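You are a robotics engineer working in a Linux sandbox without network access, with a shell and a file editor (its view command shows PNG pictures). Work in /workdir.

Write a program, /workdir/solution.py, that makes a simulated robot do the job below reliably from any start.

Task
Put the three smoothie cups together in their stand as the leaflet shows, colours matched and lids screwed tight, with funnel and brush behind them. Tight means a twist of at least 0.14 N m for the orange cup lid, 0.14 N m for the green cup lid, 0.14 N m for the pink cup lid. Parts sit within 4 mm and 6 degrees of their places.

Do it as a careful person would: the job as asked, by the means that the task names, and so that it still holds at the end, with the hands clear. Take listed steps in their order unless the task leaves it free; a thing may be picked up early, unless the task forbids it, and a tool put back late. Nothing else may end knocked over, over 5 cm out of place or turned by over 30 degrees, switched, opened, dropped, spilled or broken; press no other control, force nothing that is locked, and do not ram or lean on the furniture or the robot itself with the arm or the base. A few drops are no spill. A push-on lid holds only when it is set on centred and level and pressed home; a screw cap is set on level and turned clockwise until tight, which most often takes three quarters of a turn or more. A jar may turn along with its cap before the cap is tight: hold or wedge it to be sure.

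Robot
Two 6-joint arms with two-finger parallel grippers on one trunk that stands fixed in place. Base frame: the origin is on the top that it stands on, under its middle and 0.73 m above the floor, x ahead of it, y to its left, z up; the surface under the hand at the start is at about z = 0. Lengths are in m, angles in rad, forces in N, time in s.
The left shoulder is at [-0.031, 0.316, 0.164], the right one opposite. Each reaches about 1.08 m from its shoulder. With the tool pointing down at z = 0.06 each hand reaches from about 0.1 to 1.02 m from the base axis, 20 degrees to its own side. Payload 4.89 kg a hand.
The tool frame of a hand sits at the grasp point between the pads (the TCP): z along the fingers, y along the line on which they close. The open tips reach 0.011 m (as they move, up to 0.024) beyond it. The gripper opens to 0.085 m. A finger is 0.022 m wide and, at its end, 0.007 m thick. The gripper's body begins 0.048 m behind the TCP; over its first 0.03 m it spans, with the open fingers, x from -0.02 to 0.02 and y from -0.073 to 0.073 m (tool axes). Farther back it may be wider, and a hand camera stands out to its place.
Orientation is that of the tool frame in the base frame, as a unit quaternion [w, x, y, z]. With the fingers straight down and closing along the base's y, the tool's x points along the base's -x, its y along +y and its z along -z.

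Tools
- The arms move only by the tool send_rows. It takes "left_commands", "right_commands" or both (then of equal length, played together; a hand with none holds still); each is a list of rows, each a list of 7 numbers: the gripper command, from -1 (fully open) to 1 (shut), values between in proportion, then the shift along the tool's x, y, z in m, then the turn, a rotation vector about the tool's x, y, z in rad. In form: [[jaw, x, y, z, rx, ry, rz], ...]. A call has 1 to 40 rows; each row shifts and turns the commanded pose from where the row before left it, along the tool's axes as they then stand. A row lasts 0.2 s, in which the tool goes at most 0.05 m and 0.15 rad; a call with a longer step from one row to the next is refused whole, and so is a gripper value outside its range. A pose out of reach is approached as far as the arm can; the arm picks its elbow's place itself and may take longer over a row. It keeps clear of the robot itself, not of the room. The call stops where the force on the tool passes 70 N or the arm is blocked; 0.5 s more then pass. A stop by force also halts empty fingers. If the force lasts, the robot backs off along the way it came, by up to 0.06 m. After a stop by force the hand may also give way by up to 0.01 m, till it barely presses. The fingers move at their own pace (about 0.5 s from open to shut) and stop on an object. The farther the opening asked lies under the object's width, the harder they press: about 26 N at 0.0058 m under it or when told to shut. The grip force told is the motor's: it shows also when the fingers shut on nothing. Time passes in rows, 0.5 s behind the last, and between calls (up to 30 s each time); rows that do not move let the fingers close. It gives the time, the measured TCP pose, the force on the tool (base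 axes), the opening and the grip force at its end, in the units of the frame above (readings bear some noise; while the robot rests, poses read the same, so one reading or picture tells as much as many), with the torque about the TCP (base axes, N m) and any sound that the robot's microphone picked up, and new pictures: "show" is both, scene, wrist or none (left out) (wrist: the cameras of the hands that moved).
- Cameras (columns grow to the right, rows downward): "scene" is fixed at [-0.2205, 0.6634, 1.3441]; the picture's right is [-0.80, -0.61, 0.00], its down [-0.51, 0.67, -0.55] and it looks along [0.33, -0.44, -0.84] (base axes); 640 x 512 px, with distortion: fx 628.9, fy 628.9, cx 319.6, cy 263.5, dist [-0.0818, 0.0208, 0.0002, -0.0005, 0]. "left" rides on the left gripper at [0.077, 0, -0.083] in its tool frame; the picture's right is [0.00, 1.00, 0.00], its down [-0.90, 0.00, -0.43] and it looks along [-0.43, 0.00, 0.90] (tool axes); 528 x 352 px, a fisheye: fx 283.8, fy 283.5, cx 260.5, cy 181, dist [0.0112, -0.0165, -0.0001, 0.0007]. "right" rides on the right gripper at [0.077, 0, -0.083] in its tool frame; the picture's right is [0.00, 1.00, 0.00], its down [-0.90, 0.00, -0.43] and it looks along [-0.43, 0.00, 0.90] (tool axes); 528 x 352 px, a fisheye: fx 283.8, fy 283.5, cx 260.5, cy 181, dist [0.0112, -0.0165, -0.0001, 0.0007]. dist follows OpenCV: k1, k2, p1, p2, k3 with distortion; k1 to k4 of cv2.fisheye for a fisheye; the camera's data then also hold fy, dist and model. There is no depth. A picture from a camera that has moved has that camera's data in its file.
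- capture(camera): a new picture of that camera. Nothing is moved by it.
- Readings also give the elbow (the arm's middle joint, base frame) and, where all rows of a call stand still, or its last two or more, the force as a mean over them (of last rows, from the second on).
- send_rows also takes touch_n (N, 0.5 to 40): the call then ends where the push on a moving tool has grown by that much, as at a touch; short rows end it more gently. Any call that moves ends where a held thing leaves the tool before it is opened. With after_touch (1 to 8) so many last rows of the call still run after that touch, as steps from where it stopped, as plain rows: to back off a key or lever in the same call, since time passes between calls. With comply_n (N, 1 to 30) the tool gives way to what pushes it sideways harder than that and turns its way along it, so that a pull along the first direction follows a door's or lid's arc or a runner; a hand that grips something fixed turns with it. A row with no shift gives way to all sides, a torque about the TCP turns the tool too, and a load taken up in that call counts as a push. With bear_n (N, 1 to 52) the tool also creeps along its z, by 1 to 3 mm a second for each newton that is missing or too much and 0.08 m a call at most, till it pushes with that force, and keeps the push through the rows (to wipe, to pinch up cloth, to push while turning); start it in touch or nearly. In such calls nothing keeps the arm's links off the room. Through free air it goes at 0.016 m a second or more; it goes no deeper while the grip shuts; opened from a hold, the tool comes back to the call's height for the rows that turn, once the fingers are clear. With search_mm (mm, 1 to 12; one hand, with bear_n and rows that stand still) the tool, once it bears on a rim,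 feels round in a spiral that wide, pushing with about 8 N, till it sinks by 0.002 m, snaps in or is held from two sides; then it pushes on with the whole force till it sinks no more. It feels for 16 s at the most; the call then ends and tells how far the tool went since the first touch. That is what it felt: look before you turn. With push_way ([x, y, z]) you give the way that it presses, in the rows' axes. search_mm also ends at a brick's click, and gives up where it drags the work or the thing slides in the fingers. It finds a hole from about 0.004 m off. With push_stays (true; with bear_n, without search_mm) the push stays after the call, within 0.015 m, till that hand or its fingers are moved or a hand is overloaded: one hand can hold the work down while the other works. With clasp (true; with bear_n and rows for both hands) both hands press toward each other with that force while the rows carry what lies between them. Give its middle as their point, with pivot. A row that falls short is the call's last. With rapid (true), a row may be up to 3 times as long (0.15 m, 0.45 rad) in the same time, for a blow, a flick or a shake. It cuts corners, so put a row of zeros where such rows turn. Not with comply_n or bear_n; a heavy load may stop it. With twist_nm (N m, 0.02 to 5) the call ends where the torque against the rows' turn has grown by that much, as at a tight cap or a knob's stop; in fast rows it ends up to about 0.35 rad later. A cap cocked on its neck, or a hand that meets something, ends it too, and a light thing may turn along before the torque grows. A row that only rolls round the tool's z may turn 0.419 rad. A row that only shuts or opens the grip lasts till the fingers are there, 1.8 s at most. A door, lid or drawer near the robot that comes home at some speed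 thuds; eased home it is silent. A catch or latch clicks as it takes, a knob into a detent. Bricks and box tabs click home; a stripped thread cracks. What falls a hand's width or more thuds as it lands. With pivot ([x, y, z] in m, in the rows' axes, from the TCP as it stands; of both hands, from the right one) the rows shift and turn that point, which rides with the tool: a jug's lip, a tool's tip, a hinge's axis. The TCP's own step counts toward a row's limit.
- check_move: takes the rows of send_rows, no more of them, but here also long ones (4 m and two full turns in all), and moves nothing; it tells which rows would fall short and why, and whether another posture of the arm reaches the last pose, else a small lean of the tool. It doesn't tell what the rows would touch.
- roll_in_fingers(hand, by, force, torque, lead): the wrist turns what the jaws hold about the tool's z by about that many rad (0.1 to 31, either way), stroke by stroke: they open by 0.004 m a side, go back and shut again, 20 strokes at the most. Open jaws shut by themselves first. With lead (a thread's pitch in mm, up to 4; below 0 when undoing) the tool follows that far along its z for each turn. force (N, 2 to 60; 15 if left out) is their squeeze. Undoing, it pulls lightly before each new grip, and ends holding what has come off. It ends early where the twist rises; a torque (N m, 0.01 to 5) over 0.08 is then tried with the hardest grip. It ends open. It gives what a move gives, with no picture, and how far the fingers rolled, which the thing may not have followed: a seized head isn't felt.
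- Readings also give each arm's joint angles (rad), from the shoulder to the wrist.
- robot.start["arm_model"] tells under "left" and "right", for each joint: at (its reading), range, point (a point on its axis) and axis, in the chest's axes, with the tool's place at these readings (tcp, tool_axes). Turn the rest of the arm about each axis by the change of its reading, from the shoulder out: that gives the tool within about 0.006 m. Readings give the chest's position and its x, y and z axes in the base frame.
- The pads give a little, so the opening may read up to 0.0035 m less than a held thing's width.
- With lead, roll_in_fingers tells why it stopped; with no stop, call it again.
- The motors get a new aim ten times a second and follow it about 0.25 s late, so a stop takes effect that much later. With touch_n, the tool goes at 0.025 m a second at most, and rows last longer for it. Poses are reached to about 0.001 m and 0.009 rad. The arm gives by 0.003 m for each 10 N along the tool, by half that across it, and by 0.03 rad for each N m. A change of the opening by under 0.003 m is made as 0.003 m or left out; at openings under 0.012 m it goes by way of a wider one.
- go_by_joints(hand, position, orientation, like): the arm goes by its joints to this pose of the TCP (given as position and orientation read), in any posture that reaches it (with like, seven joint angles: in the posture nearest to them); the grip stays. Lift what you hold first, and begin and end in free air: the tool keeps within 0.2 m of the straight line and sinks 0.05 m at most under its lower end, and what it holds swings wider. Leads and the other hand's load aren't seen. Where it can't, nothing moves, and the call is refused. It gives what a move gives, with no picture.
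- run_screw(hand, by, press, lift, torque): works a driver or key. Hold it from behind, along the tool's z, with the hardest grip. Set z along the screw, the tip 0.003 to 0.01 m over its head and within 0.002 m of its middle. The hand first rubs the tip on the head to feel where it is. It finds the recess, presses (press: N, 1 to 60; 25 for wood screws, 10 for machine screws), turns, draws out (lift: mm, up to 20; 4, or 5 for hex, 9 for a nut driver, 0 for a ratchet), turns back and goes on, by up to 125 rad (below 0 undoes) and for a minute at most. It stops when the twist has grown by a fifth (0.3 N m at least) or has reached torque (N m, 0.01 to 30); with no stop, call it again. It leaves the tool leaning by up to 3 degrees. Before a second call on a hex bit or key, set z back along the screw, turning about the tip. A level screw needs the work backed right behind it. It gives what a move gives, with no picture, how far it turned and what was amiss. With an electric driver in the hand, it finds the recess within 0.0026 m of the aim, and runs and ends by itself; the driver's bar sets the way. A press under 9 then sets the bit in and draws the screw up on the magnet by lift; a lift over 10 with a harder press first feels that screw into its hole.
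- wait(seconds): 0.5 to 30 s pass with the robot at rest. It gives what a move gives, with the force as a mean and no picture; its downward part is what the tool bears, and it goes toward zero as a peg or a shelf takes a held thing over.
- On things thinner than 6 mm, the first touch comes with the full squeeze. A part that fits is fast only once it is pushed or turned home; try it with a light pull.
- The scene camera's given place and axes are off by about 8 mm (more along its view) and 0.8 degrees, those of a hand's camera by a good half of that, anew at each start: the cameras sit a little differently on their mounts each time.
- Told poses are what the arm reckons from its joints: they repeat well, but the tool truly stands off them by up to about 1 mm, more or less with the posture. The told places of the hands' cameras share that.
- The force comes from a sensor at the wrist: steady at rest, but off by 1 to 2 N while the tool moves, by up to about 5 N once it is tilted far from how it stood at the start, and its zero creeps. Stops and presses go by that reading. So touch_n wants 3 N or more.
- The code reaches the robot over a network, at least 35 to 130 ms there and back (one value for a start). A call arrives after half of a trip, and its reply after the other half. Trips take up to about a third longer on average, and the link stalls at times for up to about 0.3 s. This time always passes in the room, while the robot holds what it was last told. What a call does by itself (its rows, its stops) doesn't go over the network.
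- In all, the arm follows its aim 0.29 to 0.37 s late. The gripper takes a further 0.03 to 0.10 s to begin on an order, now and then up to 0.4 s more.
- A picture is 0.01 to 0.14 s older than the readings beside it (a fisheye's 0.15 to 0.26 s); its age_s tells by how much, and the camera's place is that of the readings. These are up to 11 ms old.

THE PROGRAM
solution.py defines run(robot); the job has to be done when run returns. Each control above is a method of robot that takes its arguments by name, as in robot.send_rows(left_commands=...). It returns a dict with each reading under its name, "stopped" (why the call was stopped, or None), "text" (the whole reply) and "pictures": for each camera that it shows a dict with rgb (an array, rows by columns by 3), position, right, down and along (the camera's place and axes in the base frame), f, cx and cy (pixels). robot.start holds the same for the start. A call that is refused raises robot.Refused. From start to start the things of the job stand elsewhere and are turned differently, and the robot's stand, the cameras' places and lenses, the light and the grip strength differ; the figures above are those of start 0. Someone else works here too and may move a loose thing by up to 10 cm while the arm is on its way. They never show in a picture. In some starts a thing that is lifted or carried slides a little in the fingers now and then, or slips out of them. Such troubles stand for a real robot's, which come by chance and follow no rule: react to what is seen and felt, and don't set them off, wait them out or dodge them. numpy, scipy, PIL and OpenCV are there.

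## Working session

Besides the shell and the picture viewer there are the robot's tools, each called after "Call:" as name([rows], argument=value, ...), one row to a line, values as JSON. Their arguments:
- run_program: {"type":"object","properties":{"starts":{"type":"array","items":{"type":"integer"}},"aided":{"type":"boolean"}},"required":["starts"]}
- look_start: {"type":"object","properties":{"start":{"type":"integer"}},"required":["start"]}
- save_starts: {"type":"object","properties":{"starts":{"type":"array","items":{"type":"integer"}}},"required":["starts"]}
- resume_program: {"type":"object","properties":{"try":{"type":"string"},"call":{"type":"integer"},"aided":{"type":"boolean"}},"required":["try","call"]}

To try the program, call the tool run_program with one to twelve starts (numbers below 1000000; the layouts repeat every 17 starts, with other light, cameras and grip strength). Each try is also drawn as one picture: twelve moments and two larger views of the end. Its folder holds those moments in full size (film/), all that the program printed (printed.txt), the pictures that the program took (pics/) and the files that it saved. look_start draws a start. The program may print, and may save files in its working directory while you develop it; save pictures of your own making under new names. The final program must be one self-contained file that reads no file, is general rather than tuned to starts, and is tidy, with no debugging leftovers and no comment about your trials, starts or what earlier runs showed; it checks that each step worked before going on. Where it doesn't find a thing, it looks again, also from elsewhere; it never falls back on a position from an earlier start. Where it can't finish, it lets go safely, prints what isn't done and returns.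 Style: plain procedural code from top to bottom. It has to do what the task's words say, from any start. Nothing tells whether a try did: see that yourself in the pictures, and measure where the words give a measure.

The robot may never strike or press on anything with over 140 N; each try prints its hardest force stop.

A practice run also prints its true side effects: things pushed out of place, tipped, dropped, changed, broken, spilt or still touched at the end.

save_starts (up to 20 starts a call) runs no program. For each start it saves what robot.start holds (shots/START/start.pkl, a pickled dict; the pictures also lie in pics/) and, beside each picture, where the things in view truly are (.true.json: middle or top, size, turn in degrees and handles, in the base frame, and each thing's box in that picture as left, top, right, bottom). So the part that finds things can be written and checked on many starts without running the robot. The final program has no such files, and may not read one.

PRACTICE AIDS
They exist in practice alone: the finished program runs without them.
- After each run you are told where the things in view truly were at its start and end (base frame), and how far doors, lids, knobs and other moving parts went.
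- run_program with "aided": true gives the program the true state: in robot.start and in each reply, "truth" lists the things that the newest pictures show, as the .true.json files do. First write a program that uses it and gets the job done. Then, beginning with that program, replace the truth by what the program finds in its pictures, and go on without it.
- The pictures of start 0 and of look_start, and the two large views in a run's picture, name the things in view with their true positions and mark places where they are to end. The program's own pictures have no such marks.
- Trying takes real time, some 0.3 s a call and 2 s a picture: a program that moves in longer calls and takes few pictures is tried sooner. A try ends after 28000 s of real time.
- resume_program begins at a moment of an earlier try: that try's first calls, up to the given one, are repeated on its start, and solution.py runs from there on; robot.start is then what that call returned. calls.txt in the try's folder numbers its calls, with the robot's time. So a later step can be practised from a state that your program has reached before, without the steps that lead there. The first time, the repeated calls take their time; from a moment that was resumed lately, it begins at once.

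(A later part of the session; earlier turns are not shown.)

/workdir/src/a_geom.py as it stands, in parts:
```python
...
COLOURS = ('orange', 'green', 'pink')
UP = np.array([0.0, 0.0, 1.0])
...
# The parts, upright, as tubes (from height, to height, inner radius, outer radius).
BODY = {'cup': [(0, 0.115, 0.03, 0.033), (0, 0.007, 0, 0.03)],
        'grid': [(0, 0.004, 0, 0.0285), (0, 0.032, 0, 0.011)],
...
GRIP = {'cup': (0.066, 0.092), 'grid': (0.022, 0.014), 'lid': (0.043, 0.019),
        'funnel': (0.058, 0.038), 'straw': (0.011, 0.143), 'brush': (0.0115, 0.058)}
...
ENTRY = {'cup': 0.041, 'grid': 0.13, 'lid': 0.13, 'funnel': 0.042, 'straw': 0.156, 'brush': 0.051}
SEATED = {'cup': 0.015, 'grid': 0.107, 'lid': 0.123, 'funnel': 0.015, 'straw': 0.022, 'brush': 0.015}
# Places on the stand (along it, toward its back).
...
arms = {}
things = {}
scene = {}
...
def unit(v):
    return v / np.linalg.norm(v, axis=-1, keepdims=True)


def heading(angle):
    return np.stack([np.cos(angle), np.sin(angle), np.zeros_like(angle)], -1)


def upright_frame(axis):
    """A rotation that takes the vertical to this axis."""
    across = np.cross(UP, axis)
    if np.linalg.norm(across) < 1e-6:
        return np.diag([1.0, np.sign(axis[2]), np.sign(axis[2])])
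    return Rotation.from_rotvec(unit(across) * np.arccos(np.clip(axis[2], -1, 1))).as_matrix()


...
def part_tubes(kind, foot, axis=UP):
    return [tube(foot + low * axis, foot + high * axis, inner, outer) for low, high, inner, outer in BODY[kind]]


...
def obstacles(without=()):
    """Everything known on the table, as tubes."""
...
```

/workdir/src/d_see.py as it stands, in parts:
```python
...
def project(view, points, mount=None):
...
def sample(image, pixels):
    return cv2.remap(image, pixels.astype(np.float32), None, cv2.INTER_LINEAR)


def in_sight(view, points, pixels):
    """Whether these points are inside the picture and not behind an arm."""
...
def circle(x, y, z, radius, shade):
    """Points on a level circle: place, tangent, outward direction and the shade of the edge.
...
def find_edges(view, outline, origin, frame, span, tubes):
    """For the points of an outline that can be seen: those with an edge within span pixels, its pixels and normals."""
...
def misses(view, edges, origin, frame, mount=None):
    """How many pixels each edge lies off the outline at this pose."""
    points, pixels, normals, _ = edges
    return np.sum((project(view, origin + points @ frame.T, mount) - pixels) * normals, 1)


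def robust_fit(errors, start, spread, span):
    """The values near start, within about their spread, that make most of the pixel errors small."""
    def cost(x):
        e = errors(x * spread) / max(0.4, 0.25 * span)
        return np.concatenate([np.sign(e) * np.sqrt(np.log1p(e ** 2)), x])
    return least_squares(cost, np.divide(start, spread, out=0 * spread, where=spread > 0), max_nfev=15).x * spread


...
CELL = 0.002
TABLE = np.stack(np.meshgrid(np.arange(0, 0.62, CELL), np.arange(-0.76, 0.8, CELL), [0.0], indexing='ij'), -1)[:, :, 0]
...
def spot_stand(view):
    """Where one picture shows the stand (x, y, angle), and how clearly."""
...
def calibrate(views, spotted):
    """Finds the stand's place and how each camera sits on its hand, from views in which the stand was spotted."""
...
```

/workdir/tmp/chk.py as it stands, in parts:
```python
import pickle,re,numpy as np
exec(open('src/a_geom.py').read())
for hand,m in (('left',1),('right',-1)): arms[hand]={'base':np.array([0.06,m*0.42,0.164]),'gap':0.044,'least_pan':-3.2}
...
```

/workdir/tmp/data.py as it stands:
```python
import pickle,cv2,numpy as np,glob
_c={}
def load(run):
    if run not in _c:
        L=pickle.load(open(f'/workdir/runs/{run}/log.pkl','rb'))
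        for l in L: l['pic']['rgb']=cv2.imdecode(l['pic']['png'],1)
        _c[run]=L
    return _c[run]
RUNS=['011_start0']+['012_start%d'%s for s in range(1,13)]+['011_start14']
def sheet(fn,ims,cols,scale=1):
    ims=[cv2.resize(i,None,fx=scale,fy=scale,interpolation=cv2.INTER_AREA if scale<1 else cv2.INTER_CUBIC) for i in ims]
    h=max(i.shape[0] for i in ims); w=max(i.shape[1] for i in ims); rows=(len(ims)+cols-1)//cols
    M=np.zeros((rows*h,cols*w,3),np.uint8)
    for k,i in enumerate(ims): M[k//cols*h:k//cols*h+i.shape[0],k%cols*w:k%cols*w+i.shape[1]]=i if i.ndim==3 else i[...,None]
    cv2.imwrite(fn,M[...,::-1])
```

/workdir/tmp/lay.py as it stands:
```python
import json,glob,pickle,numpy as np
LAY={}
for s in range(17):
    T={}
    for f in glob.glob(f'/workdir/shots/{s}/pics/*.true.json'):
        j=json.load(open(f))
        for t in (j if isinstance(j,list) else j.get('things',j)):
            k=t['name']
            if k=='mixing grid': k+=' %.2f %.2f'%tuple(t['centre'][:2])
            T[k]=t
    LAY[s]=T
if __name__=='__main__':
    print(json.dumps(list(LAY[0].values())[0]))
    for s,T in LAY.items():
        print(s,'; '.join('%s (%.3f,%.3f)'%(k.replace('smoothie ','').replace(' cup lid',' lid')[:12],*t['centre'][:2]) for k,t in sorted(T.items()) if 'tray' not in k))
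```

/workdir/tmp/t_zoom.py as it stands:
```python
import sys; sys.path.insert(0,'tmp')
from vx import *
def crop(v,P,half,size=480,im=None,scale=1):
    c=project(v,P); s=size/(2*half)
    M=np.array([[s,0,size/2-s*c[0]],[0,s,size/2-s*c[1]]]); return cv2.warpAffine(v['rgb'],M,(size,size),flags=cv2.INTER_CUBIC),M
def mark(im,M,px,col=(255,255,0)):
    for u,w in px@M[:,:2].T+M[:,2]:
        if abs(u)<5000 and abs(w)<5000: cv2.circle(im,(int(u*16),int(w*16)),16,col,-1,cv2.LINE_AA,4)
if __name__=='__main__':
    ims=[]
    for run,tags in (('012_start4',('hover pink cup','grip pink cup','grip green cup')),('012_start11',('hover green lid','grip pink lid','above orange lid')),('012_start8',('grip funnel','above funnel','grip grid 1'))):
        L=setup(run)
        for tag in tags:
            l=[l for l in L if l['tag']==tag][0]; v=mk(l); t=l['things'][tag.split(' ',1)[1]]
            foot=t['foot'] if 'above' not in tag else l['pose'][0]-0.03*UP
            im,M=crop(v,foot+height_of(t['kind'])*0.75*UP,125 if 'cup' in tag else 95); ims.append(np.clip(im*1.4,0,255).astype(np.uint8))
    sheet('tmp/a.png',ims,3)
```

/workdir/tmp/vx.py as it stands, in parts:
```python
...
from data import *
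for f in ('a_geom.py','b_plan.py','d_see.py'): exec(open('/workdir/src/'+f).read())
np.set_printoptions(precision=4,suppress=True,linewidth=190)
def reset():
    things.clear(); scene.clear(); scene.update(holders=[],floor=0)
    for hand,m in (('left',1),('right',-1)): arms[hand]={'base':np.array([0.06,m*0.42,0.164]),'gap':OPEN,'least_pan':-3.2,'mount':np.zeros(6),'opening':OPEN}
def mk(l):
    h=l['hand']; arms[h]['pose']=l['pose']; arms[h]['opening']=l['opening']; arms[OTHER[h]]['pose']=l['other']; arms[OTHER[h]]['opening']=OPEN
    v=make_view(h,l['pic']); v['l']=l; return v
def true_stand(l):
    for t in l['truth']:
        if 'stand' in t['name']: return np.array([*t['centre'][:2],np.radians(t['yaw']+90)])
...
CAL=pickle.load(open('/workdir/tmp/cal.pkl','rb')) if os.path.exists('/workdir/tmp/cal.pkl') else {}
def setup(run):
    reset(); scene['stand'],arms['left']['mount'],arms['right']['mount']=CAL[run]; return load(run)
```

View /workdir/tmp/a.png

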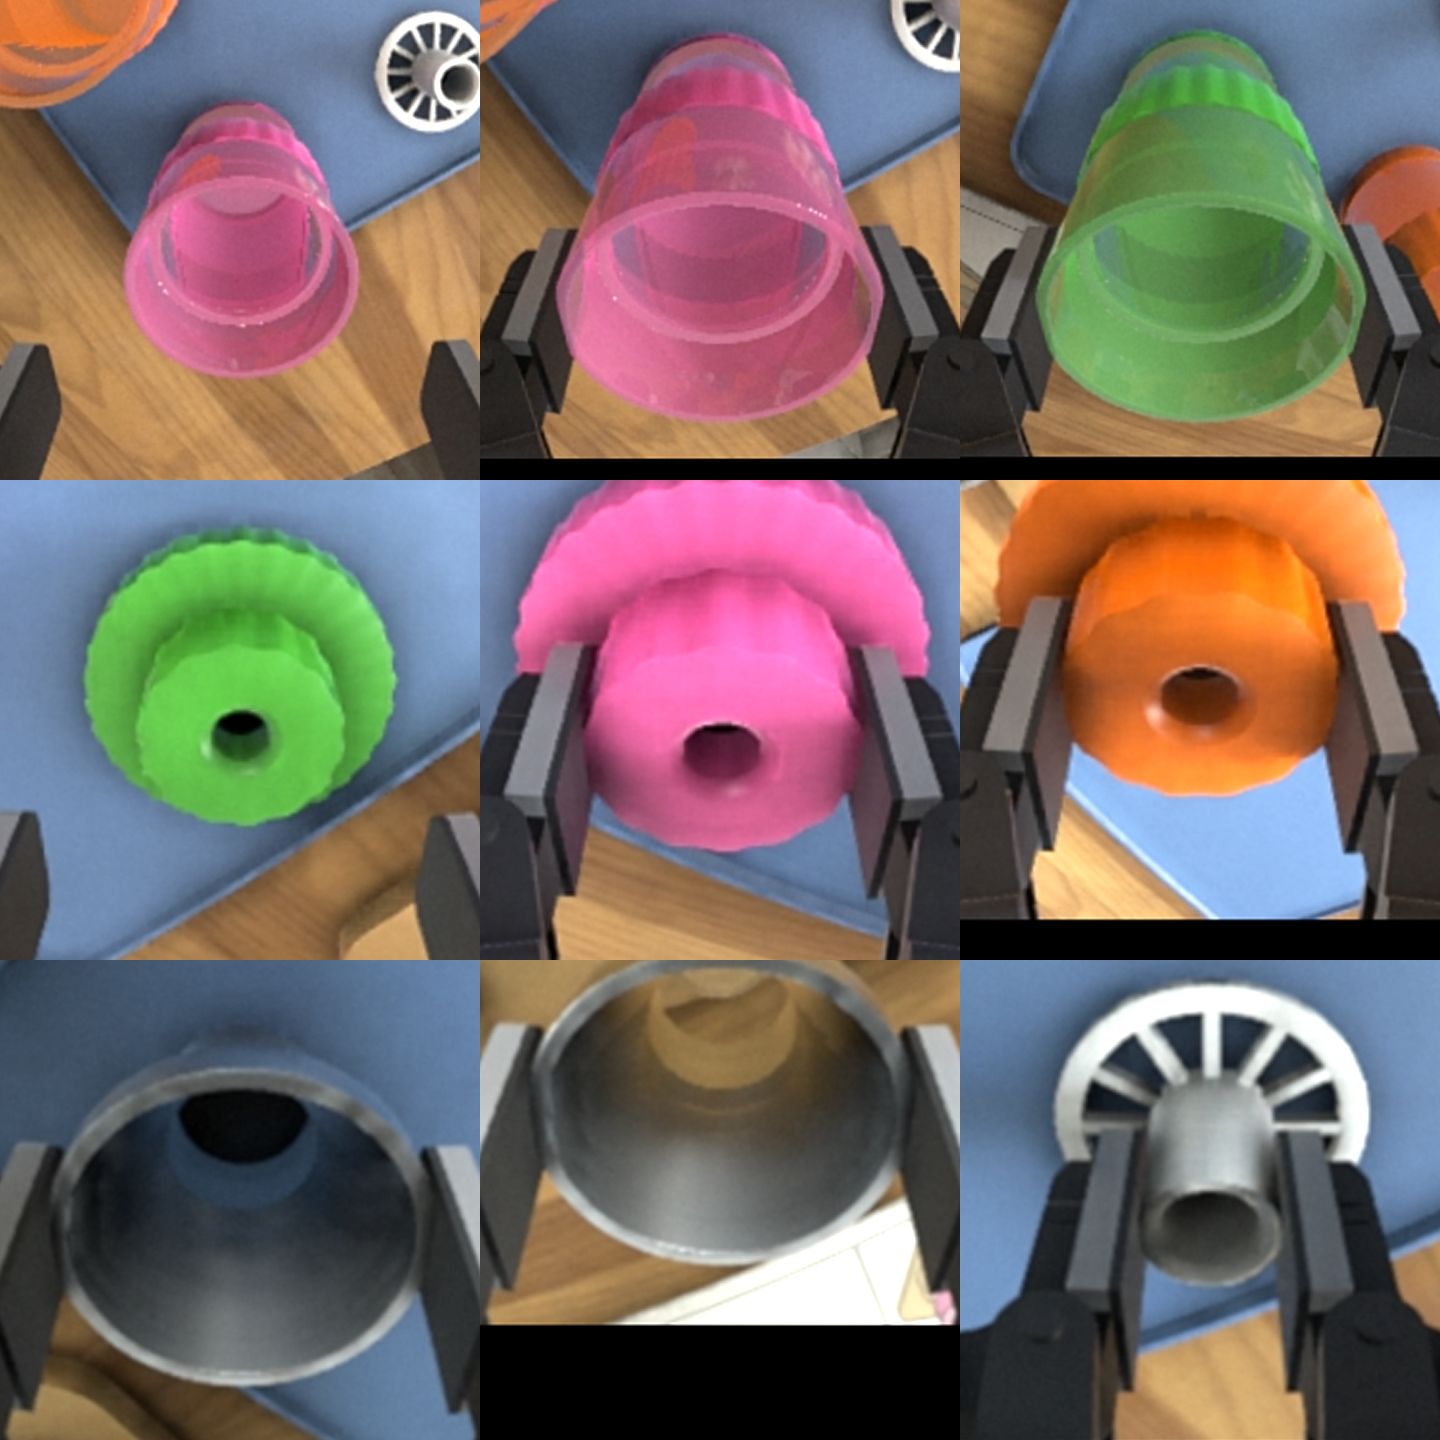

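```bash
cd /workdir; cat > src/e_parts.py <<'E'


# ---------------------------------------------------------------- the parts

# Edges of the parts: circles (height, radius, shade) and walls (from height, to height, radius).
CIRCLES = {'cup': [(0.115, 0.033, 0), (0.115, 0.03, -1), (0.092, 0.0255, -1), (0, 0.029, 0)],
           'grid': [(0.004, 0.0285, 1), (0.004, 0.0233, -1), (0.032, 0.011, 0), (0.032, 0.0077, -1)],
           'lid': [(0.038, 0.021, 0), (0.036, 0.006, -1), (0.016, 0.0365, 0), (0, 0.0365, 0)],
           'funnel': [(0.054, 0.029, 0), (0.054, 0.026, -1)],
           'straw': [(0.172, 0.0055, 0), (0.172, 0.004, -1)],
           'brush': [(0.154, 0.0055, 0)]}
WALLS = {'cup': [(0.08, 0.112, 0.033), (0.005, 0.04, 0.029)], 'grid': [(0.008, 0.03, 0.011)], 'lid': [], 'funnel': [],
         'straw': [(0.003, 0.17, 0.0055)], 'brush': [(0.003, 0.085, 0.0058), (0.11, 0.152, 0.0055)]}


def part_outline(kind, eye):
    """The edges of an upright part at the origin, as seen from this eye."""
    rows = [circle(0, 0, z, radius, shade) for z, radius, shade in CIRCLES[kind]]
    for low, high, radius in WALLS[kind]:
        z = np.arange(low, high, 0.003)[:, None]
        for side in (-1, 1) if np.hypot(*eye[:2]) > 1.5 * radius else ():
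            out = heading(np.arctan2(eye[1], eye[0]) + side * np.arccos(radius / np.hypot(*eye[:2])))
            rows.append(np.hstack([radius * out + z * UP, np.tile([*UP, *out, 0], (len(z), 1))]))
    return np.vstack(rows)


def fit_part(views, kind, foot, axis, spread, spans, tubes=(), axes=np.eye(3)):
    """Fits a part to its edges in the views. Returns its foot, its axis and the share of its outline that was found.

    The spread is how far it may have shifted along these axes and turned about them (about its grip height).
    """
    start, pivot = upright_frame(axis), (GRIP[kind][1] + 0.01) * UP

    def pose(x):
        frame = Rotation.from_rotvec(axes @ x[3:]).as_matrix() @ start
        return foot + axes @ x[:3] + (start - frame) @ pivot, frame

    def errors(x):
        return np.concatenate([misses(view, e, *pose(x)) for view, e in zip(views, edges)])

    x = np.zeros(6)
    for span in spans:
        origin, frame = pose(x)
        blocking = [*tubes, *part_tubes(kind, origin, frame[:, 2])]
        edges = [find_edges(view, part_outline(kind, (camera_of(view)[0] - origin) @ frame), origin, frame, span, blocking)
                 for view in views]
        x = robust_fit(errors, x, np.array(spread, float), span)
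    origin, frame = pose(x)
    return origin, frame[:, 2], np.sum(np.abs(errors(x)) < 1) / max(sum(e[3] for e in edges), 30)
E
sed -i "s/'d_see.py')/'d_see.py','e_parts.py')/" tmp/vx.py
cat > tmp/t_dim.py <<'E'
import sys; sys.path.insert(0,'tmp')
from vx import *
kinds=sys.argv[1:]
for kind in kinds:
    cases=[]
    for run in RUNS:
        L=setup(run)
        for l in L:
            tag,_,name=l['tag'].partition(' ')
            if tag in('hover','grip','placed') and kind in name:
                v=mk(l); i=[k for k,x in enumerate(L) if x is l][0]
                TH=L[min(i+1,len(L)-1)]['things']; t=TH[name]
                if t['tilt']>0 or (tag=='placed' and t['foot'][2]<0.01) or i==len(L)-1: continue
                scene['holders']=[x['foot'] for x in L[12]['things'].values() if x['kind'] in('straw','brush')]
                things.clear(); things.update(TH)
                v['mount']=arms[v['hand']]['mount']; cases.append((run,tag,v,t['foot'],obstacles([name])))
    _co=camera_of
    def camera_of(view,mount=None): return _co(view,view['mount'])
    import vx; vx.camera_of=camera_of
    for it in range(3):
        E=[]; acc={}
        for run,tag,v,foot,tubes in cases:
            f,a,q=fit_part([v],kind,foot,UP,[.003,.003,0,0,0,0],(4,2),tubes)
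            E.append((('hover','grip','placed').index(tag),*(v['R'].T@(f-foot))[:2]*1000,q))
            eye=camera_of(v)[0]; blocking=tubes+part_tubes(kind,f)
            full=part_outline(kind,eye-f); k=0
            feats=[('c',c,len(circle(0,0,*c))) for c in CIRCLES[kind]]+[('w',w,2*len(np.arange(w[0],w[1],0.003))) for w in WALLS[kind] if np.hypot(*(eye-f)[:2])>1.5*w[2]]
            for ft,c,n in feats:
                e=find_edges(v,full[k:k+n],f,np.eye(3),2.5,blocking); k+=n
                if not len(e[0]): acc.setdefault((ft,c),[[],0])[1]+=e[3]; continue
                m=misses(v,e,f,np.eye(3)); out=e[0]*[1,1,0]; out=unit(out)
                dr=(misses(v,(e[0]+1e-3*out,*e[1:]),f,np.eye(3))-m); dz=(misses(v,(e[0]+1e-3*UP,*e[1:]),f,np.eye(3))-m)
                near=(out@unit((eye-f)*[1,1,0]))
                A=acc.setdefault((ft,c),[[],0]); A[0].append(np.column_stack([m,dr,dz,near])); A[1]+=e[3]
        break
    E=np.array(E)
    for j,t in enumerate(('hover','grip','placed')):
        x=E[E[:,0]==j]; print(kind,t,len(x),'mean xy',x[:,1:3].mean(0).round(2),'std',x[:,1:3].std(0).round(2),'max',abs(x[:,1:3]).max(0).round(1),'q',np.percentile(x[:,3],[0,10,50]).round(2))
    for key,(A,n) in acc.items():
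        if not A: continue
        A=np.vstack(A); r=least_squares(lambda x:A[:,0]+A[:,1]*x[0]+A[:,2]*x[1],[0,0],loss='cauchy',f_scale=0.5)
        s=[A[(A[:,3]>=a)&(A[:,3]<b)] for a,b in((-1.1,-.5),(-.5,.5),(.5,1.1))]
        print('   ',key,'vis',n//len(cases),'inl %.2f'%(np.sum(abs(r.fun)<0.7)/n),'dr,dz mm',r.x.round(2),'far/side/near px',[(len(x)//len(cases),round(float(np.median(x[:,0])),2),round(float(np.mean(abs(x[:,0]-np.median(x[:,0]))<.7)),2)) for x in s if len(x)])
    vx.camera_of=camera_of=_co
E
OMP_NUM_THREADS=1 python tmp/t_dim.py cup grid lid > tmp/o1.txt & OMP_NUM_THREADS=1 python tmp/t_dim.py funnel straw brush > tmp/o2.txt; wait; cat tmp/o1.txt tmp/o2.txt
```

```text
cup hover 43 mean xy [-0.29  0.34] std [0.37 0.26] max [1.3 1.5] q [0.68 0.72 0.8 ]
cup grip 33 mean xy [-1.02  0.38] std [0.41 0.51] max [1.8 1.5] q [0.58 0.64 0.76]
cup placed 42 mean xy [-0.15  0.07] std [0.37 0.43] max [1. 1.] q [0.56 0.6  0.71]
    ('c', (0.115, 0.033, 0)) vis 51 inl 0.85 dr,dz mm [0.04 0.04] far/side/near px [(18, -0.09, 0.95), (14, -0.08, 0.94), (17, -0.04, 0.71)]
    ('c', (0.115, 0.03, -1)) vis 50 inl 0.60 dr,dz mm [0.02 0.08] far/side/near px [(11, -0.05, 0.84), (14, -0.12, 0.8), (12, 0.08, 0.73)]
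    ('c', (0.092, 0.0255, -1)) vis 34 inl 0.72 dr,dz mm [-0.06 -0.5 ] far/side/near px [(15, 0.58, 0.83), (14, 0.23, 0.76), (3, 0.09, 0.43)]
    ('w', (0.08, 0.112, 0.033)) vis 21 inl 0.69 dr,dz mm [   -0.8  -3475.17] far/side/near px [(21, 0.93, 0.68)]
grid hover 52 mean xy [-0.16  0.25] std [0.31 0.28] max [0.8 1. ] q [0.82 0.84 0.9 ]
grid grip 62 mean xy [-0.29  0.27] std [0.35 0.35] max [1.1 1. ] q [0.7  0.75 0.83]
grid placed 40 mean xy [-0.08  0.16] std [0.45 0.35] max [1.  1.1] q [0.68 0.77 0.84]
    ('c', (0.004, 0.0285, 1)) vis 37 inl 0.91 dr,dz mm [-0.01  0.1 ] far/side/near px [(10, -0.09, 0.92), (12, -0.02, 0.95), (13, 0.06, 0.92)]
    ('c', (0.004, 0.0233, -1)) vis 32 inl 0.87 dr,dz mm [0.09 0.3 ] far/side/near px [(7, -0.35, 0.87), (10, -0.19, 0.92), (13, -0.01, 0.9)]
    ('c', (0.032, 0.011, 0)) vis 24 inl 0.73 dr,dz mm [0.06 0.23] far/side/near px [(8, -0.27, 0.82), (6, -0.19, 0.84), (8, 0.01, 0.67)]
    ('c', (0.032, 0.0077, -1)) vis 24 inl 0.81 dr,dz mm [-0.05 -0.9 ] far/side/near px [(7, 0.63, 0.74), (7, 0.2, 0.79), (8, -0.53, 0.7)]
    ('w', (0.008, 0.03, 0.011)) vis 10 inl 0.90 dr,dz mm [    0.07 -1803.69] far/side/near px [(10, -0.21, 0.9)]
lid hover 44 mean xy [-0.14 -0.04] std [0.45 0.39] max [1.3 0.8] q [0.6  0.61 0.67]
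lid grip 43 mean xy [-0.01  0.08] std [0.41 0.48] max [0.9 1.1] q [0.46 0.49 0.57]
lid placed 42 mean xy [-0.21  0.14] std [0.48 0.61] max [1.3 1.4] q [0.49 0.55 0.63]
    ('c', (0.038, 0.021, 0)) vis 37 inl 0.65 dr,dz mm [0.58 0.56] far/side/near px [(11, -1.44, 0.75), (10, -1.36, 0.71), (12, -0.66, 0.64)]
    ('c', (0.036, 0.006, -1)) vis 16 inl 0.93 dr,dz mm [0.07 0.26] far/side/near px [(5, -0.3, 0.95), (5, -0.1, 0.83), (5, 0.0, 0.97)]
    ('c', (0.016, 0.0365, 0)) vis 49 inl 0.75 dr,dz mm [0.37 0.28] far/side/near px [(13, -0.61, 0.81), (15, -0.77, 0.86), (18, -0.58, 0.65)]
    ('c', (0, 0.0365, 0)) vis 17 inl 0.57 dr,dz mm [0.46 2.01] far/side/near px [(17, -0.12, 0.53)]
funnel hover 14 mean xy [-0.17  0.15] std [0.26 0.23] max [0.7 0.5] q [0.64 0.68 0.91]
funnel grip 14 mean xy [-0.53  0.18] std [0.38 0.39] max [1.3 0.8] q [0.58 0.72 0.85]
funnel placed 14 mean xy [-0.5   0.06] std [0.42 0.49] max [1.2 1.1] q [0.74 0.79 0.97]
    ('c', (0.054, 0.029, 0)) vis 46 inl 0.79 dr,dz mm [ 0.11 -0.04] far/side/near px [(16, -0.11, 0.85), (12, -0.17, 0.78), (16, -0.17, 0.75)]
    ('c', (0.054, 0.026, -1)) vis 45 inl 0.86 dr,dz mm [0.09 0.12] far/side/near px [(15, -0.26, 0.9), (13, -0.22, 0.94), (14, -0.11, 0.85)]
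straw hover 42 mean xy [-0.31  0.04] std [0.45 0.5 ] max [1.3 0.9] q [0.74 0.76 0.85]
straw grip 42 mean xy [-0.84  0.1 ] std [0.45 0.51] max [1.9 1.1] q [0.72 0.76 0.84]
straw placed 28 mean xy [-0.27  0.19] std [0.4  0.53] max [1.1 1. ] q [0.58 0.68 0.81]
    ('c', (0.172, 0.0055, 0)) vis 16 inl 0.58 dr,dz mm [-1.35  0.1 ] far/side/near px [(5, 1.99, 0.61), (4, 2.01, 0.52), (5, 2.33, 0.69)]
    ('c', (0.172, 0.004, -1)) vis 16 inl 0.87 dr,dz mm [0.06 0.09] far/side/near px [(5, -0.2, 0.79), (4, -0.07, 0.98), (5, -0.03, 0.97)]
    ('w', (0.003, 0.17, 0.0055)) vis 65 inl 0.79 dr,dz mm [   0.08 1713.04] far/side/near px [(65, -0.12, 0.79)]
brush hover 14 mean xy [-0.37 -0.08] std [0.65 0.57] max [1.8 1.3] q [0.37 0.49 0.61]
brush grip 14 mean xy [-0.37 -0.02] std [0.46 0.28] max [1.5 0.5] q [0.23 0.31 0.54]
brush placed 11 mean xy [-0.18  0.21] std [0.67 0.77] max [1.7 1.7] q [0.43 0.46 0.57]
    ('c', (0.154, 0.0055, 0)) vis 19 inl 0.49 dr,dz mm [-0.1 -0.1] far/side/near px [(6, 0.26, 0.73), (6, 0.73, 0.59), (6, 0.33, 0.43)]
    ('w', (0.003, 0.085, 0.0058)) vis 20 inl 0.58 dr,dz mm [      0.23 -494044.68] far/side/near px [(17, -0.37, 0.54), (2, 0.23, 0.85)]
    ('w', (0.11, 0.152, 0.0055)) vis 17 inl 0.59 dr,dz mm [   -0.07 -3611.41] far/side/near px [(15, 0.35, 0.64), (1, -0.09, 0.75)]
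```

```bash
cd /workdir; python - <<'E'
import sys; sys.path.insert(0,'tmp')
from lay import *
print([(s,t['centre'],t['yaw'],t['size']) for s,T in LAY.items() for k,t in T.items() if 'leaflet' in k][:17])
print([(s,t['centre'][:2],t['yaw'],t['size']) for s,T in LAY.items() for k,t in T.items() if 'tray' in k][:5])
s=open('src/a_geom.py').read()
s=s.replace("'cup': [(0, 0.115, 0.03, 0.033), (0, 0.007, 0, 0.03)]","'cup': [(0.048, 0.115, 0.03, 0.033), (0, 0.048, 0, 0.029)]").replace("'straw': 0.022, 'brush': 0.015}","'straw': 0.021, 'brush': 0.015}")
open('src/a_geom.py','w').write(s)
s=open('src/e_parts.py').read()
a=s.index('CIRCLES = '); b=s.index('def part_outline')
s=s[:a]+'''CIRCLES = {'cup': [(0.115, 0.033, 0), (0.115, 0.03, -1), (0.0915, 0.0255, -1), (0, 0.029, 0)],
           'grid': [(0.004, 0.0285, 1), (0.004, 0.0234, -1), (0.032, 0.011, 0), (0.0313, 0.0077, -1)],
           'lid': [(0.0383, 0.0216, 0), (0.0362, 0.0061, -1), (0.0162, 0.037, 0), (0.001, 0.037, 0)],
           'funnel': [(0.054, 0.029, 0), (0.054, 0.026, -1)],
           'straw': [(0.172, 0.004, -1)],
           'brush': [(0.154, 0.0055, 0)]}
WALLS = {'cup': [(0.08, 0.112, 0.0325), (0.005, 0.04, 0.029)], 'grid': [(0.008, 0.03, 0.011)], 'lid': [], 'funnel': [],
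         'straw': [(0.003, 0.17, 0.0055)], 'brush': [(0.003, 0.085, 0.0059), (0.11, 0.152, 0.0055)]}


'''+s[b:]
open('src/e_parts.py','w').write(s)
E
OMP_NUM_THREADS=1 python tmp/t_dim.py cup > tmp/o1.txt &  OMP_NUM_THREADS=1 python tmp/t_dim.py lid > tmp/o2.txt; wait; cat tmp/o1.txt tmp/o2.txt
python - <<'E'
import sys; sys.path.insert(0,'tmp')
from t_zoom import *
ims=[]
for run in ('012_start4','012_start8','012_start10'):
    L=setup(run)
    for tag in ('hover brush','grip brush','above brush','placed brush'):
        l=[l for l in L if l['tag']==tag][0]; v=mk(l); t=l['things']['brush']
        i=[k for k,x in enumerate(L) if x is l][0]; foot=L[i+1]['things']['brush']['foot']
        im,M=crop(v,foot+0.1*UP,55,380); im=np.clip(im*1.4,0,255).astype(np.uint8); mark(im,M,project(v,foot+part_outline('brush',camera_of(v)[0]-foot)[:,:3])); ims.append(im)
sheet('tmp/a.png',ims,4)
E
```

```text
[(0, [0.599, 0.078, 0.133], -88.0, [0.42, 0.193, 0.265]), (2, [0.584, 0.001, 0.133], -90.0, [0.42, 0.193, 0.265]), (5, [0.545, 0.025, 0.133], -91.0, [0.42, 0.193, 0.265]), (8, [0.607, 0.104, 0.133], -87.0, [0.42, 0.193, 0.265])]
[(1, [0.285, -0.225], -92.0, [0.32, 0.28, 0.05]), (3, [0.312, -0.332], -82.0, [0.32, 0.28, 0.05]), (4, [0.313, -0.117], -90.0, [0.32, 0.28, 0.05]), (9, [0.274, -0.195], -86.0, [0.32, 0.28, 0.05]), (10, [0.336, 0.417], -91.0, [0.32, 0.28, 0.009])]
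cup hover 43 mean xy [-0.32  0.35] std [0.37 0.26] max [1.3 1.5] q [0.75 0.79 0.86]
cup grip 33 mean xy [-1.02  0.44] std [0.43 0.47] max [1.9 1.4] q [0.68 0.74 0.79]
cup placed 42 mean xy [-0.1   0.07] std [0.38 0.43] max [0.9 0.9] q [0.63 0.68 0.78]
    ('c', (0.115, 0.033, 0)) vis 51 inl 0.85 dr,dz mm [0.04 0.03] far/side/near px [(18, -0.08, 0.94), (14, -0.07, 0.92), (17, -0.06, 0.72)]
    ('c', (0.115, 0.03, -1)) vis 50 inl 0.60 dr,dz mm [0.02 0.06] far/side/near px [(11, -0.03, 0.85), (14, -0.11, 0.8), (12, 0.09, 0.73)]
    ('c', (0.0915, 0.0255, -1)) vis 33 inl 0.76 dr,dz mm [-0.06 -0.02] far/side/near px [(15, 0.16, 0.84), (14, 0.1, 0.76), (2, 0.06, 0.54)]
    ('c', (0, 0.029, 0)) vis 14 inl 0.65 dr,dz mm [0.02 1.46] far/side/near px [(2, -0.22, 0.68), (11, 0.34, 0.68)]
    ('w', (0.005, 0.04, 0.029)) vis 1 inl 0.59 dr,dz mm [   0.61 6776.81] far/side/near px [(1, -0.58, 0.58)]
lid hover 44 mean xy [-0.19 -0.04] std [0.45 0.39] max [1.4 0.8] q [0.85 0.87 0.92]
lid grip 43 mean xy [-0.31  0.13] std [0.39 0.44] max [1.2 1.2] q [0.79 0.81 0.88]
lid placed 42 mean xy [-0.13  0.14] std [0.45 0.6 ] max [1.2 1.4] q [0.68 0.74 0.82]
    ('c', (0.0383, 0.0216, 0)) vis 37 inl 0.67 dr,dz mm [0.07 0.05] far/side/near px [(12, -0.19, 0.74), (9, -0.29, 0.73), (13, 0.01, 0.65)]
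    ('c', (0.0362, 0.0061, -1)) vis 22 inl 0.93 dr,dz mm [-0.01  0.03] far/side/near px [(7, -0.01, 0.96), (7, 0.05, 0.86), (7, 0.01, 0.98)]
    ('c', (0.0162, 0.037, 0)) vis 50 inl 0.76 dr,dz mm [-0.02 -0.09] far/side/near px [(13, 0.13, 0.82), (15, 0.04, 0.88), (19, -0.04, 0.63)]
    ('c', (0.001, 0.037, 0)) vis 23 inl 0.68 dr,dz mm [0.25 1.21] far/side/near px [(3, -0.58, 0.81), (19, -0.01, 0.65)]
```

View /workdir/tmp/a.png

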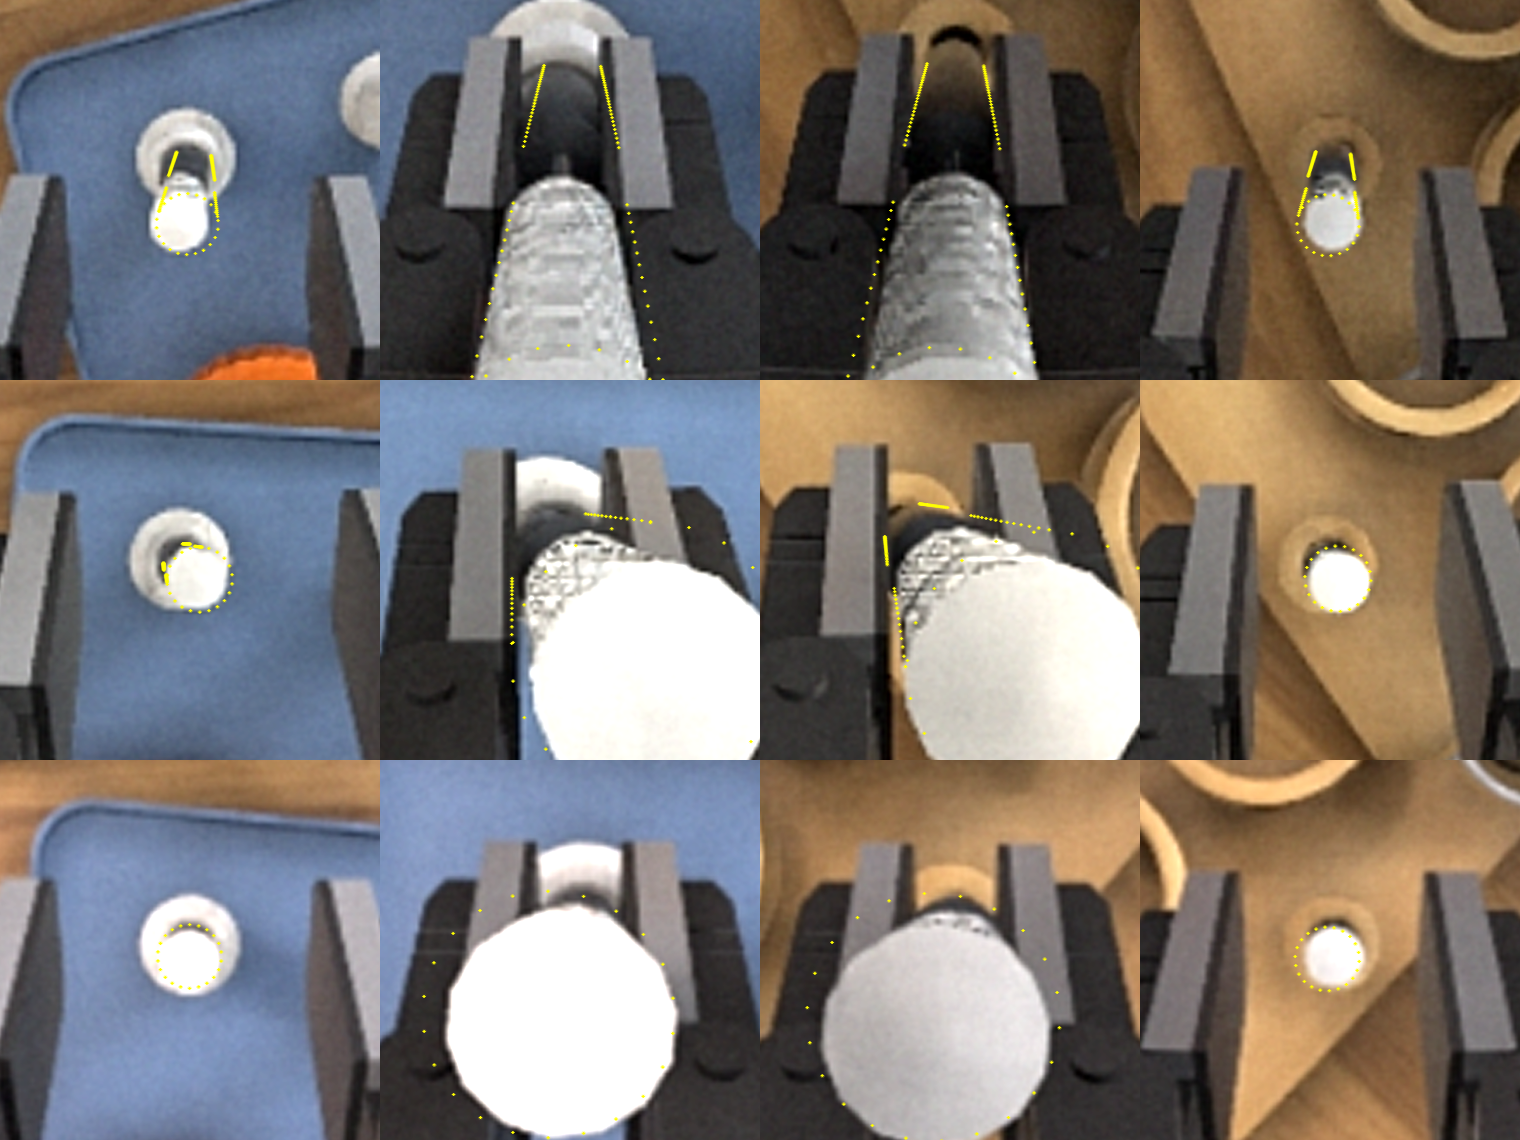

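```bash
cd /workdir; python - <<'E'
s=open('src/e_parts.py').read()
s=s.replace("'brush': [(0.154, 0.0055, 0)]","'brush': [(0.154, 0.005, 0)]").replace("(0.11, 0.152, 0.0055)","(0.11, 0.152, 0.005)")
s=s.replace("(0, 0.029, 0)]","(0.001, 0.029, 0)]").replace("(0.001, 0.037, 0)","(0.002, 0.037, 0)").replace("[(0.08, 0.112, 0.0325), (0.005, 0.04, 0.029)]","[(0.08, 0.112, 0.0325)]")
s+='''

# Where a part shows its colour: rings (height, inner radius, outer radius).
PATCHES = {'cup': [(0.02, 0, 0.028), (0.06, 0, 0.03), (0.11, 0, 0.032)],
           'grid': [(0.004, 0.023, 0.029), (0.02, 0, 0.011)],
           'lid': [(0.01, 0, 0.036), (0.03, 0, 0.036)],
           'funnel': [(0.054, 0.025, 0.03)],
           'straw': [(0.07, 0, 0.005), (0.11, 0, 0.005), (0.15, 0, 0.005)],
           'brush': [(0.11, 0, 0.005), (0.13, 0, 0.005), (0.15, 0, 0.005)]}
SHADES = (*COLOURS, 'white')
TRAY_Z = 0.005


def ramp(x, low, high):
    return np.clip((x - low) / (high - low), 0, 1)


def colour_shares(image):
    """How orange, green, pink and white each pixel is, from 0 to 1."""
    red, blue = (np.log((image[..., i] + 8) / (image[..., 1] + 8)) for i in (0, 2))
    light = image.mean(-1) / np.median(image)
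    return np.stack([ramp(red, 0.33, 0.5) * ramp(blue, 0, -0.2), ramp(red, -0.05, -0.25) * ramp(blue, -0.1, -0.3),
                     ramp(red, 0.25, 0.45) * ramp(blue, 0, 0.15),
                     ramp(np.hypot(red, blue), 0.24, 0.12) * ramp(light, 0.7, 1.1)], -1).astype(np.float32)


def colour_map(views, z):
    """The colours that the views agree on at height z above each cell of the table."""
    points, total, weights = TABLE + z * UP, 0, 1.0
    for view in views:
        pixels = project(view, points)
        way = camera_of(view)[0] - points
        weight = in_sight(view, points, pixels) * np.maximum(way[..., 2], 0) / np.sum(way ** 2, -1) ** 1.5
        total, weights = total + weight[..., None] * sample(colour_shares(view['image']), pixels), weights + weight
    return total / weights[..., None]


def ring_mean(layer, inner, outer):
    distance = np.hypot(*np.mgrid[-25:26, -25:26]) * CELL
    kernel = (distance >= inner) & (distance <= outer)
    return cv2.filter2D(layer, -1, kernel / kernel.sum())


def likely_places(maps, views, name, count):
    """The cells of the table where the colours best match a part that stands there, with how well they do."""
    kind, scores = things[name]['kind'], []
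    for z, inner, outer in PATCHES[kind]:
        if z not in maps:
            maps[z] = colour_map(views, z + TRAY_Z)
        layer = maps[z][..., SHADES.index(things[name]['colour'])]
        around = ring_mean(layer, outer + 0.004, outer + 0.012)
        if inner:
            around = np.maximum(around, ring_mean(layer, inner - 0.006, inner - 0.002))
        scores.append(ring_mean(layer, inner, outer) - around)
    score, places = (np.mean(scores, 0) + np.min(scores, 0)) / 2, []
    for _ in range(count):
        cell = TABLE.reshape(-1, 3)[score.argmax()]
        places.append((score.max(), cell + TRAY_Z * UP))
        score[np.linalg.norm(TABLE - cell, axis=-1) < 0.025] = -1
    return places
'''
open('src/e_parts.py','w').write(s)
E
cat > tmp/t_det.py <<'E'
import sys; sys.path.insert(0,'tmp')
from vx import *
NAMES=[f'{c} {k}' for k in('cup','lid','straw') for c in COLOURS]+['brush','grid 1','funnel']
R={}
for run in RUNS[int(sys.argv[1])::2]:
    L=setup(run); TH=L[12]['things']; V=[mk(l) for l in L[:12]]; maps={}; t0=time.time()
    for n in NAMES:
        kind=TH[n]['kind']; things[n]=dict(kind=kind,colour=TH[n]['colour'] or 'white',foot=None)
        true=[t['foot'] for m,t in TH.items() if m==n or kind=='grid'==t['kind']]; hit=0
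        for s,p in likely_places(maps,V,n,5 if kind in('grid','funnel') else 3):
            d=min(np.linalg.norm((p-f)[:2]) for f in true)
            near=sorted(V,key=lambda v:np.linalg.norm(camera_of(v)[0]-p))
            near=[v for v in near if in_sight(v,p[None,None]+0.03*UP,project(v,p[None,None]+0.03*UP))[0,0]][:4]
            if not near: continue
            f,a,q=fit_part(near,kind,p,UP,[.005,.005,.003,0,0,0],(5,2.5,2))
            e=min(true,key=lambda t:np.linalg.norm(t-f))-f
            R.setdefault(kind,[]).append((d<0.012,s,q,d*1000,*(e*1000),len(near))); hit+=d<0.012
        if hit<len(true): print('missed',run,n)
    print(run,'%.0fs'%(time.time()-t0),flush=True)
pickle.dump(R,open('tmp/det%s.pkl'%sys.argv[1],'wb'))
E
cat > tmp/t_det2.py <<'E'
import pickle,numpy as np
np.set_printoptions(precision=2,suppress=True,linewidth=190)
A,B=[pickle.load(open('tmp/det%d.pkl'%i,'rb')) for i in (0,1)]
for k in A:
    x=np.array(A[k]+B[k]); t=x[x[:,0]>0]; f=x[x[:,0]==0]
    print(k,len(t),'colour',np.percentile(t[:,1],[0,10,50]),'q',np.percentile(t[:,2],[0,10,50]),'coarse',t[:,3].max().round(1),'err max',abs(t[:,4:7]).max(0),'z mean/std',t[:,6].mean().round(2),t[:,6].std().round(2),'views',t[:,7].min())
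    print('     false: colour',np.percentile(f[:,1],[50,90,100]),'q',np.percentile(f[:,2],[50,90,100]),'product true min %.2f false max %.2f'%((t[:,1]*t[:,2]).min(),(f[:,1]*f[:,2]).max()))
E
export OMP_NUM_THREADS=1; python tmp/t_det.py 0 & python tmp/t_det.py 1; wait; python tmp/t_det2.py
```

```text
011_start0 14s
missed 012_start1 grid 1
012_start1 15s
012_start2 14s
012_start3 14s
missed 012_start4 orange cup
missed 012_start4 pink cup
012_start4 14s
missed 012_start5 grid 1
012_start5 14s
missed 012_start6 pink cup
012_start6 14s
missed 012_start7 orange cup
missed 012_start7 pink cup
missed 012_start7 grid 1
012_start7 14s
missed 012_start8 pink cup
012_start8 14s
missed 012_start9 pink cup
missed 012_start9 grid 1
012_start9 14s
012_start10 14s
missed 012_start11 pink cup
missed 012_start11 grid 1
012_start11 14s
missed 012_start12 orange cup
missed 012_start12 pink cup
missed 012_start12 grid 1
012_start12 14s
missed 011_start14 orange cup
missed 011_start14 pink cup
missed 011_start14 grid 1
011_start14 14s
cup 30 colour [0.27 0.35 0.46] q [0.48 0.56 0.78] coarse 11.2 err max [3.26 6.9  7.31] z mean/std 1.12 2.93 views 2.0
     false: colour [0.28 0.52 0.57] q [0.39 0.5  0.75] product true min 0.15 false max 0.29
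lid 42 colour [0.63 0.65 0.78] q [0.57 0.88 0.94] coarse 8.2 err max [2.09 3.4  6.38] z mean/std 1.23 1.47 views 2.0
     false: colour [0.39 0.47 0.51] q [0.43 0.51 0.65] product true min 0.39 false max 0.23
straw 42 colour [0.55 0.61 0.65] q [0.59 0.64 0.76] coarse 7.3 err max [5.31 3.91 7.47] z mean/std 0.77 2.81 views 3.0
     false: colour [0.3  0.34 0.41] q [0.5  0.62 0.74] product true min 0.36 false max 0.31
brush 14 colour [0.35 0.45 0.56] q [0.7  0.71 0.77] coarse 7.1 err max [ 6.9   3.92 10.84] z mean/std 4.76 3.06 views 2.0
     false: colour [0.34 0.37 0.41] q [0.38 0.5  0.72] product true min 0.27 false max 0.25
grid 31 colour [0.09 0.11 0.15] q [0.79 0.82 0.88] coarse 6.4 err max [3.42 4.63 4.77] z mean/std -0.88 1.55 views 2.0
     false: colour [0.1  0.13 0.15] q [0.3  0.41 0.47] product true min 0.08 false max 0.06
funnel 14 colour [0.47 0.54 0.64] q [0.67 0.77 0.85] coarse 2.2 err max [2.51 2.43 2.18] z mean/std 0.32 0.99 views 3.0
     false: colour [0.14 0.17 0.19] q [0.35 0.45 0.49] product true min 0.40 false max 0.08
```

```bash
cd /workdir; cat > tmp/t_cal2.py <<'E'
import sys; sys.path.insert(0,'tmp')
from vx import *
import os
SP=pickle.load(open('tmp/spot.pkl','rb')) if os.path.exists('tmp/spot.pkl') else {}
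OUT={}
for run in RUNS:
    reset(); L=load(run); V=[mk(l) for l in L[:12]]; T=true_stand(L[7]); TH=L[12]['things']
    if run not in SP: SP[run]=[spot_stand(v) for v in V]; pickle.dump(SP,open('tmp/spot.pkl','wb'))
    S=SP[run]
    for mode,idx in (('calib',range(6,12)),('all',range(12)),('survey',range(6))):
        reset(); idx=sorted([i for i in idx if S[i][0]>0.4],key=lambda i:-S[i][0])
        q=calibrate([V[i] for i in idx],[S[i][1] for i in idx])
        if mode=='all': CAL[run]=(scene['stand'],arms['left']['mount'],arms['right']['mount'])
        O=OUT.setdefault(mode,{'q':[],'stand':[],'survey':[],'hover':[],'grip':[]}); O['q'].append(q); O['stand'].append((scene['stand']-T)[:2]*1000)
        for n,t in TH.items():
            if t['kind'] in('lid','grid','funnel'):
                for v in V[:6]:
                    P=t['foot'][None,None]+0.02*UP
                    if not in_sight(v,P,project(v,P))[0,0] or np.linalg.norm(camera_of(v)[0]-t['foot'])>0.52: continue
                    f,a,q=fit_part([v],t['kind'],t['foot'],UP,[.005,.005,0,0,0,0],(4,2))
                    if q>0.75: O['survey'].append((f-t['foot'])[:2]*1000)
        for i,l in enumerate(L):
            tag,_,n=l['tag'].partition(' ')
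            if tag in('hover','grip') and L[i+1]['things'][n]['foot'][2]<0.01:
                v=mk(l); t=L[i+1]['things'][n]
                if t['kind']=='brush': continue
                f,a,q=fit_part([v],t['kind'],t['foot'],UP,[.005,.005,0,0,0,0],(4,2))
                O[tag].append((v['R'].T@(f-t['foot']))[:2]*1000)
for mode,O in OUT.items():
    print(mode,'q',np.array(O['q']).round(2))
    for k in ('stand','survey','hover','grip'):
        x=np.array(O[k]); print('   ',k,len(x),'mean',x.mean(0).round(2),'std',x.std(0).round(2),'max',abs(x).max(0).round(1))
pickle.dump(CAL,open('tmp/cal.pkl','wb'))
E
OMP_NUM_THREADS=1 python tmp/t_cal2.py
```

```text
calib q [0.87 0.86 0.89 0.88 0.87 0.86 0.85 0.74 0.84 0.88 0.88 0.86 0.87 0.86]
    stand 14 mean [ 0.03 -0.1 ] std [0.35 0.31] max [0.9 0.9]
    survey 185 mean [-0.61 -0.25] std [0.85 0.96] max [3.  3.2]
    hover 195 mean [-0.24  0.15] std [0.4  0.39] max [1.5 1.5]
    grip 204 mean [-0.58  0.24] std [0.53 0.46] max [2.4 1.4]
all q [0.9  0.87 0.9  0.87 0.88 0.88 0.88 0.8  0.88 0.89 0.89 0.89 0.88 0.88]
    stand 14 mean [ 0.02 -0.08] std [0.37 0.32] max [0.9 0.8]
    survey 183 mean [-0.29 -0.15] std [0.74 0.83] max [2.2 5.6]
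    hover 195 mean [-0.03  0.08] std [0.41 0.38] max [1.4 1.3]
    grip 204 mean [-0.28  0.12] std [0.56 0.47] max [2.  1.6]
survey q [0.95 0.93 0.94 0.9  0.92 0.92 0.95 0.92 0.96 0.94 0.94 0.94 0.92 0.92]
    stand 14 mean [ 0.02 -0.07] std [0.55 0.45] max [1.3 0.8]
    survey 180 mean [-0.3  -0.02] std [0.87 0.93] max [3.  5.6]
    hover 195 mean [-0.41  0.57] std [0.86 0.57] max [2.5 2.2]
    grip 204 mean [-0.59  0.58] std [0.86 0.64] max [2.6 2.2]
```

```bash
cd /workdir; ls src tmp | head -60; cp tmp/sol_aided012.py solution.py; python - <<'E'
import sys; sys.path.insert(0,'tmp')
from vx import *
L=setup('012_start12'); V=[mk(l) for l in L[:12]]
ims=[]
for z in (0.009,0.025,0.065,0.115):
    m=colour_map(V,z); im=np.clip(m[...,:1]*[255,120,0]+m[...,1:2]*[0,255,0]+m[...,2:3]*[255,0,255]+m[...,3:]*[255,255,255],0,255).astype(np.uint8); ims.append(im[::-1,::-1])
sheet('tmp/a.png',ims,2)
E
```

```text
src:
a_geom.py
b_plan.py
c_move.py
d_see.py
dev_aided.py
e_parts.py

tmp:
a.png
b.png
cal.pkl
chk.py
data.py
dbg.py
det0.pkl
det1.pkl
f1.txt
f2.txt
fake.py
g1.py
g2.py
g3.py
g4.py
geo1.pkl
geo1.py
geo2.py
geo3.py
lay.py
mont.py
moves.py
o1.txt
o2.txt
side.py
sol_aided012.py
spot.pkl
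t_cal.py
t_cal2.py
t_col.py
t_det.py
t_det2.py
t_dim.py
t_plan.py
t_zoom.py
vx.py
```

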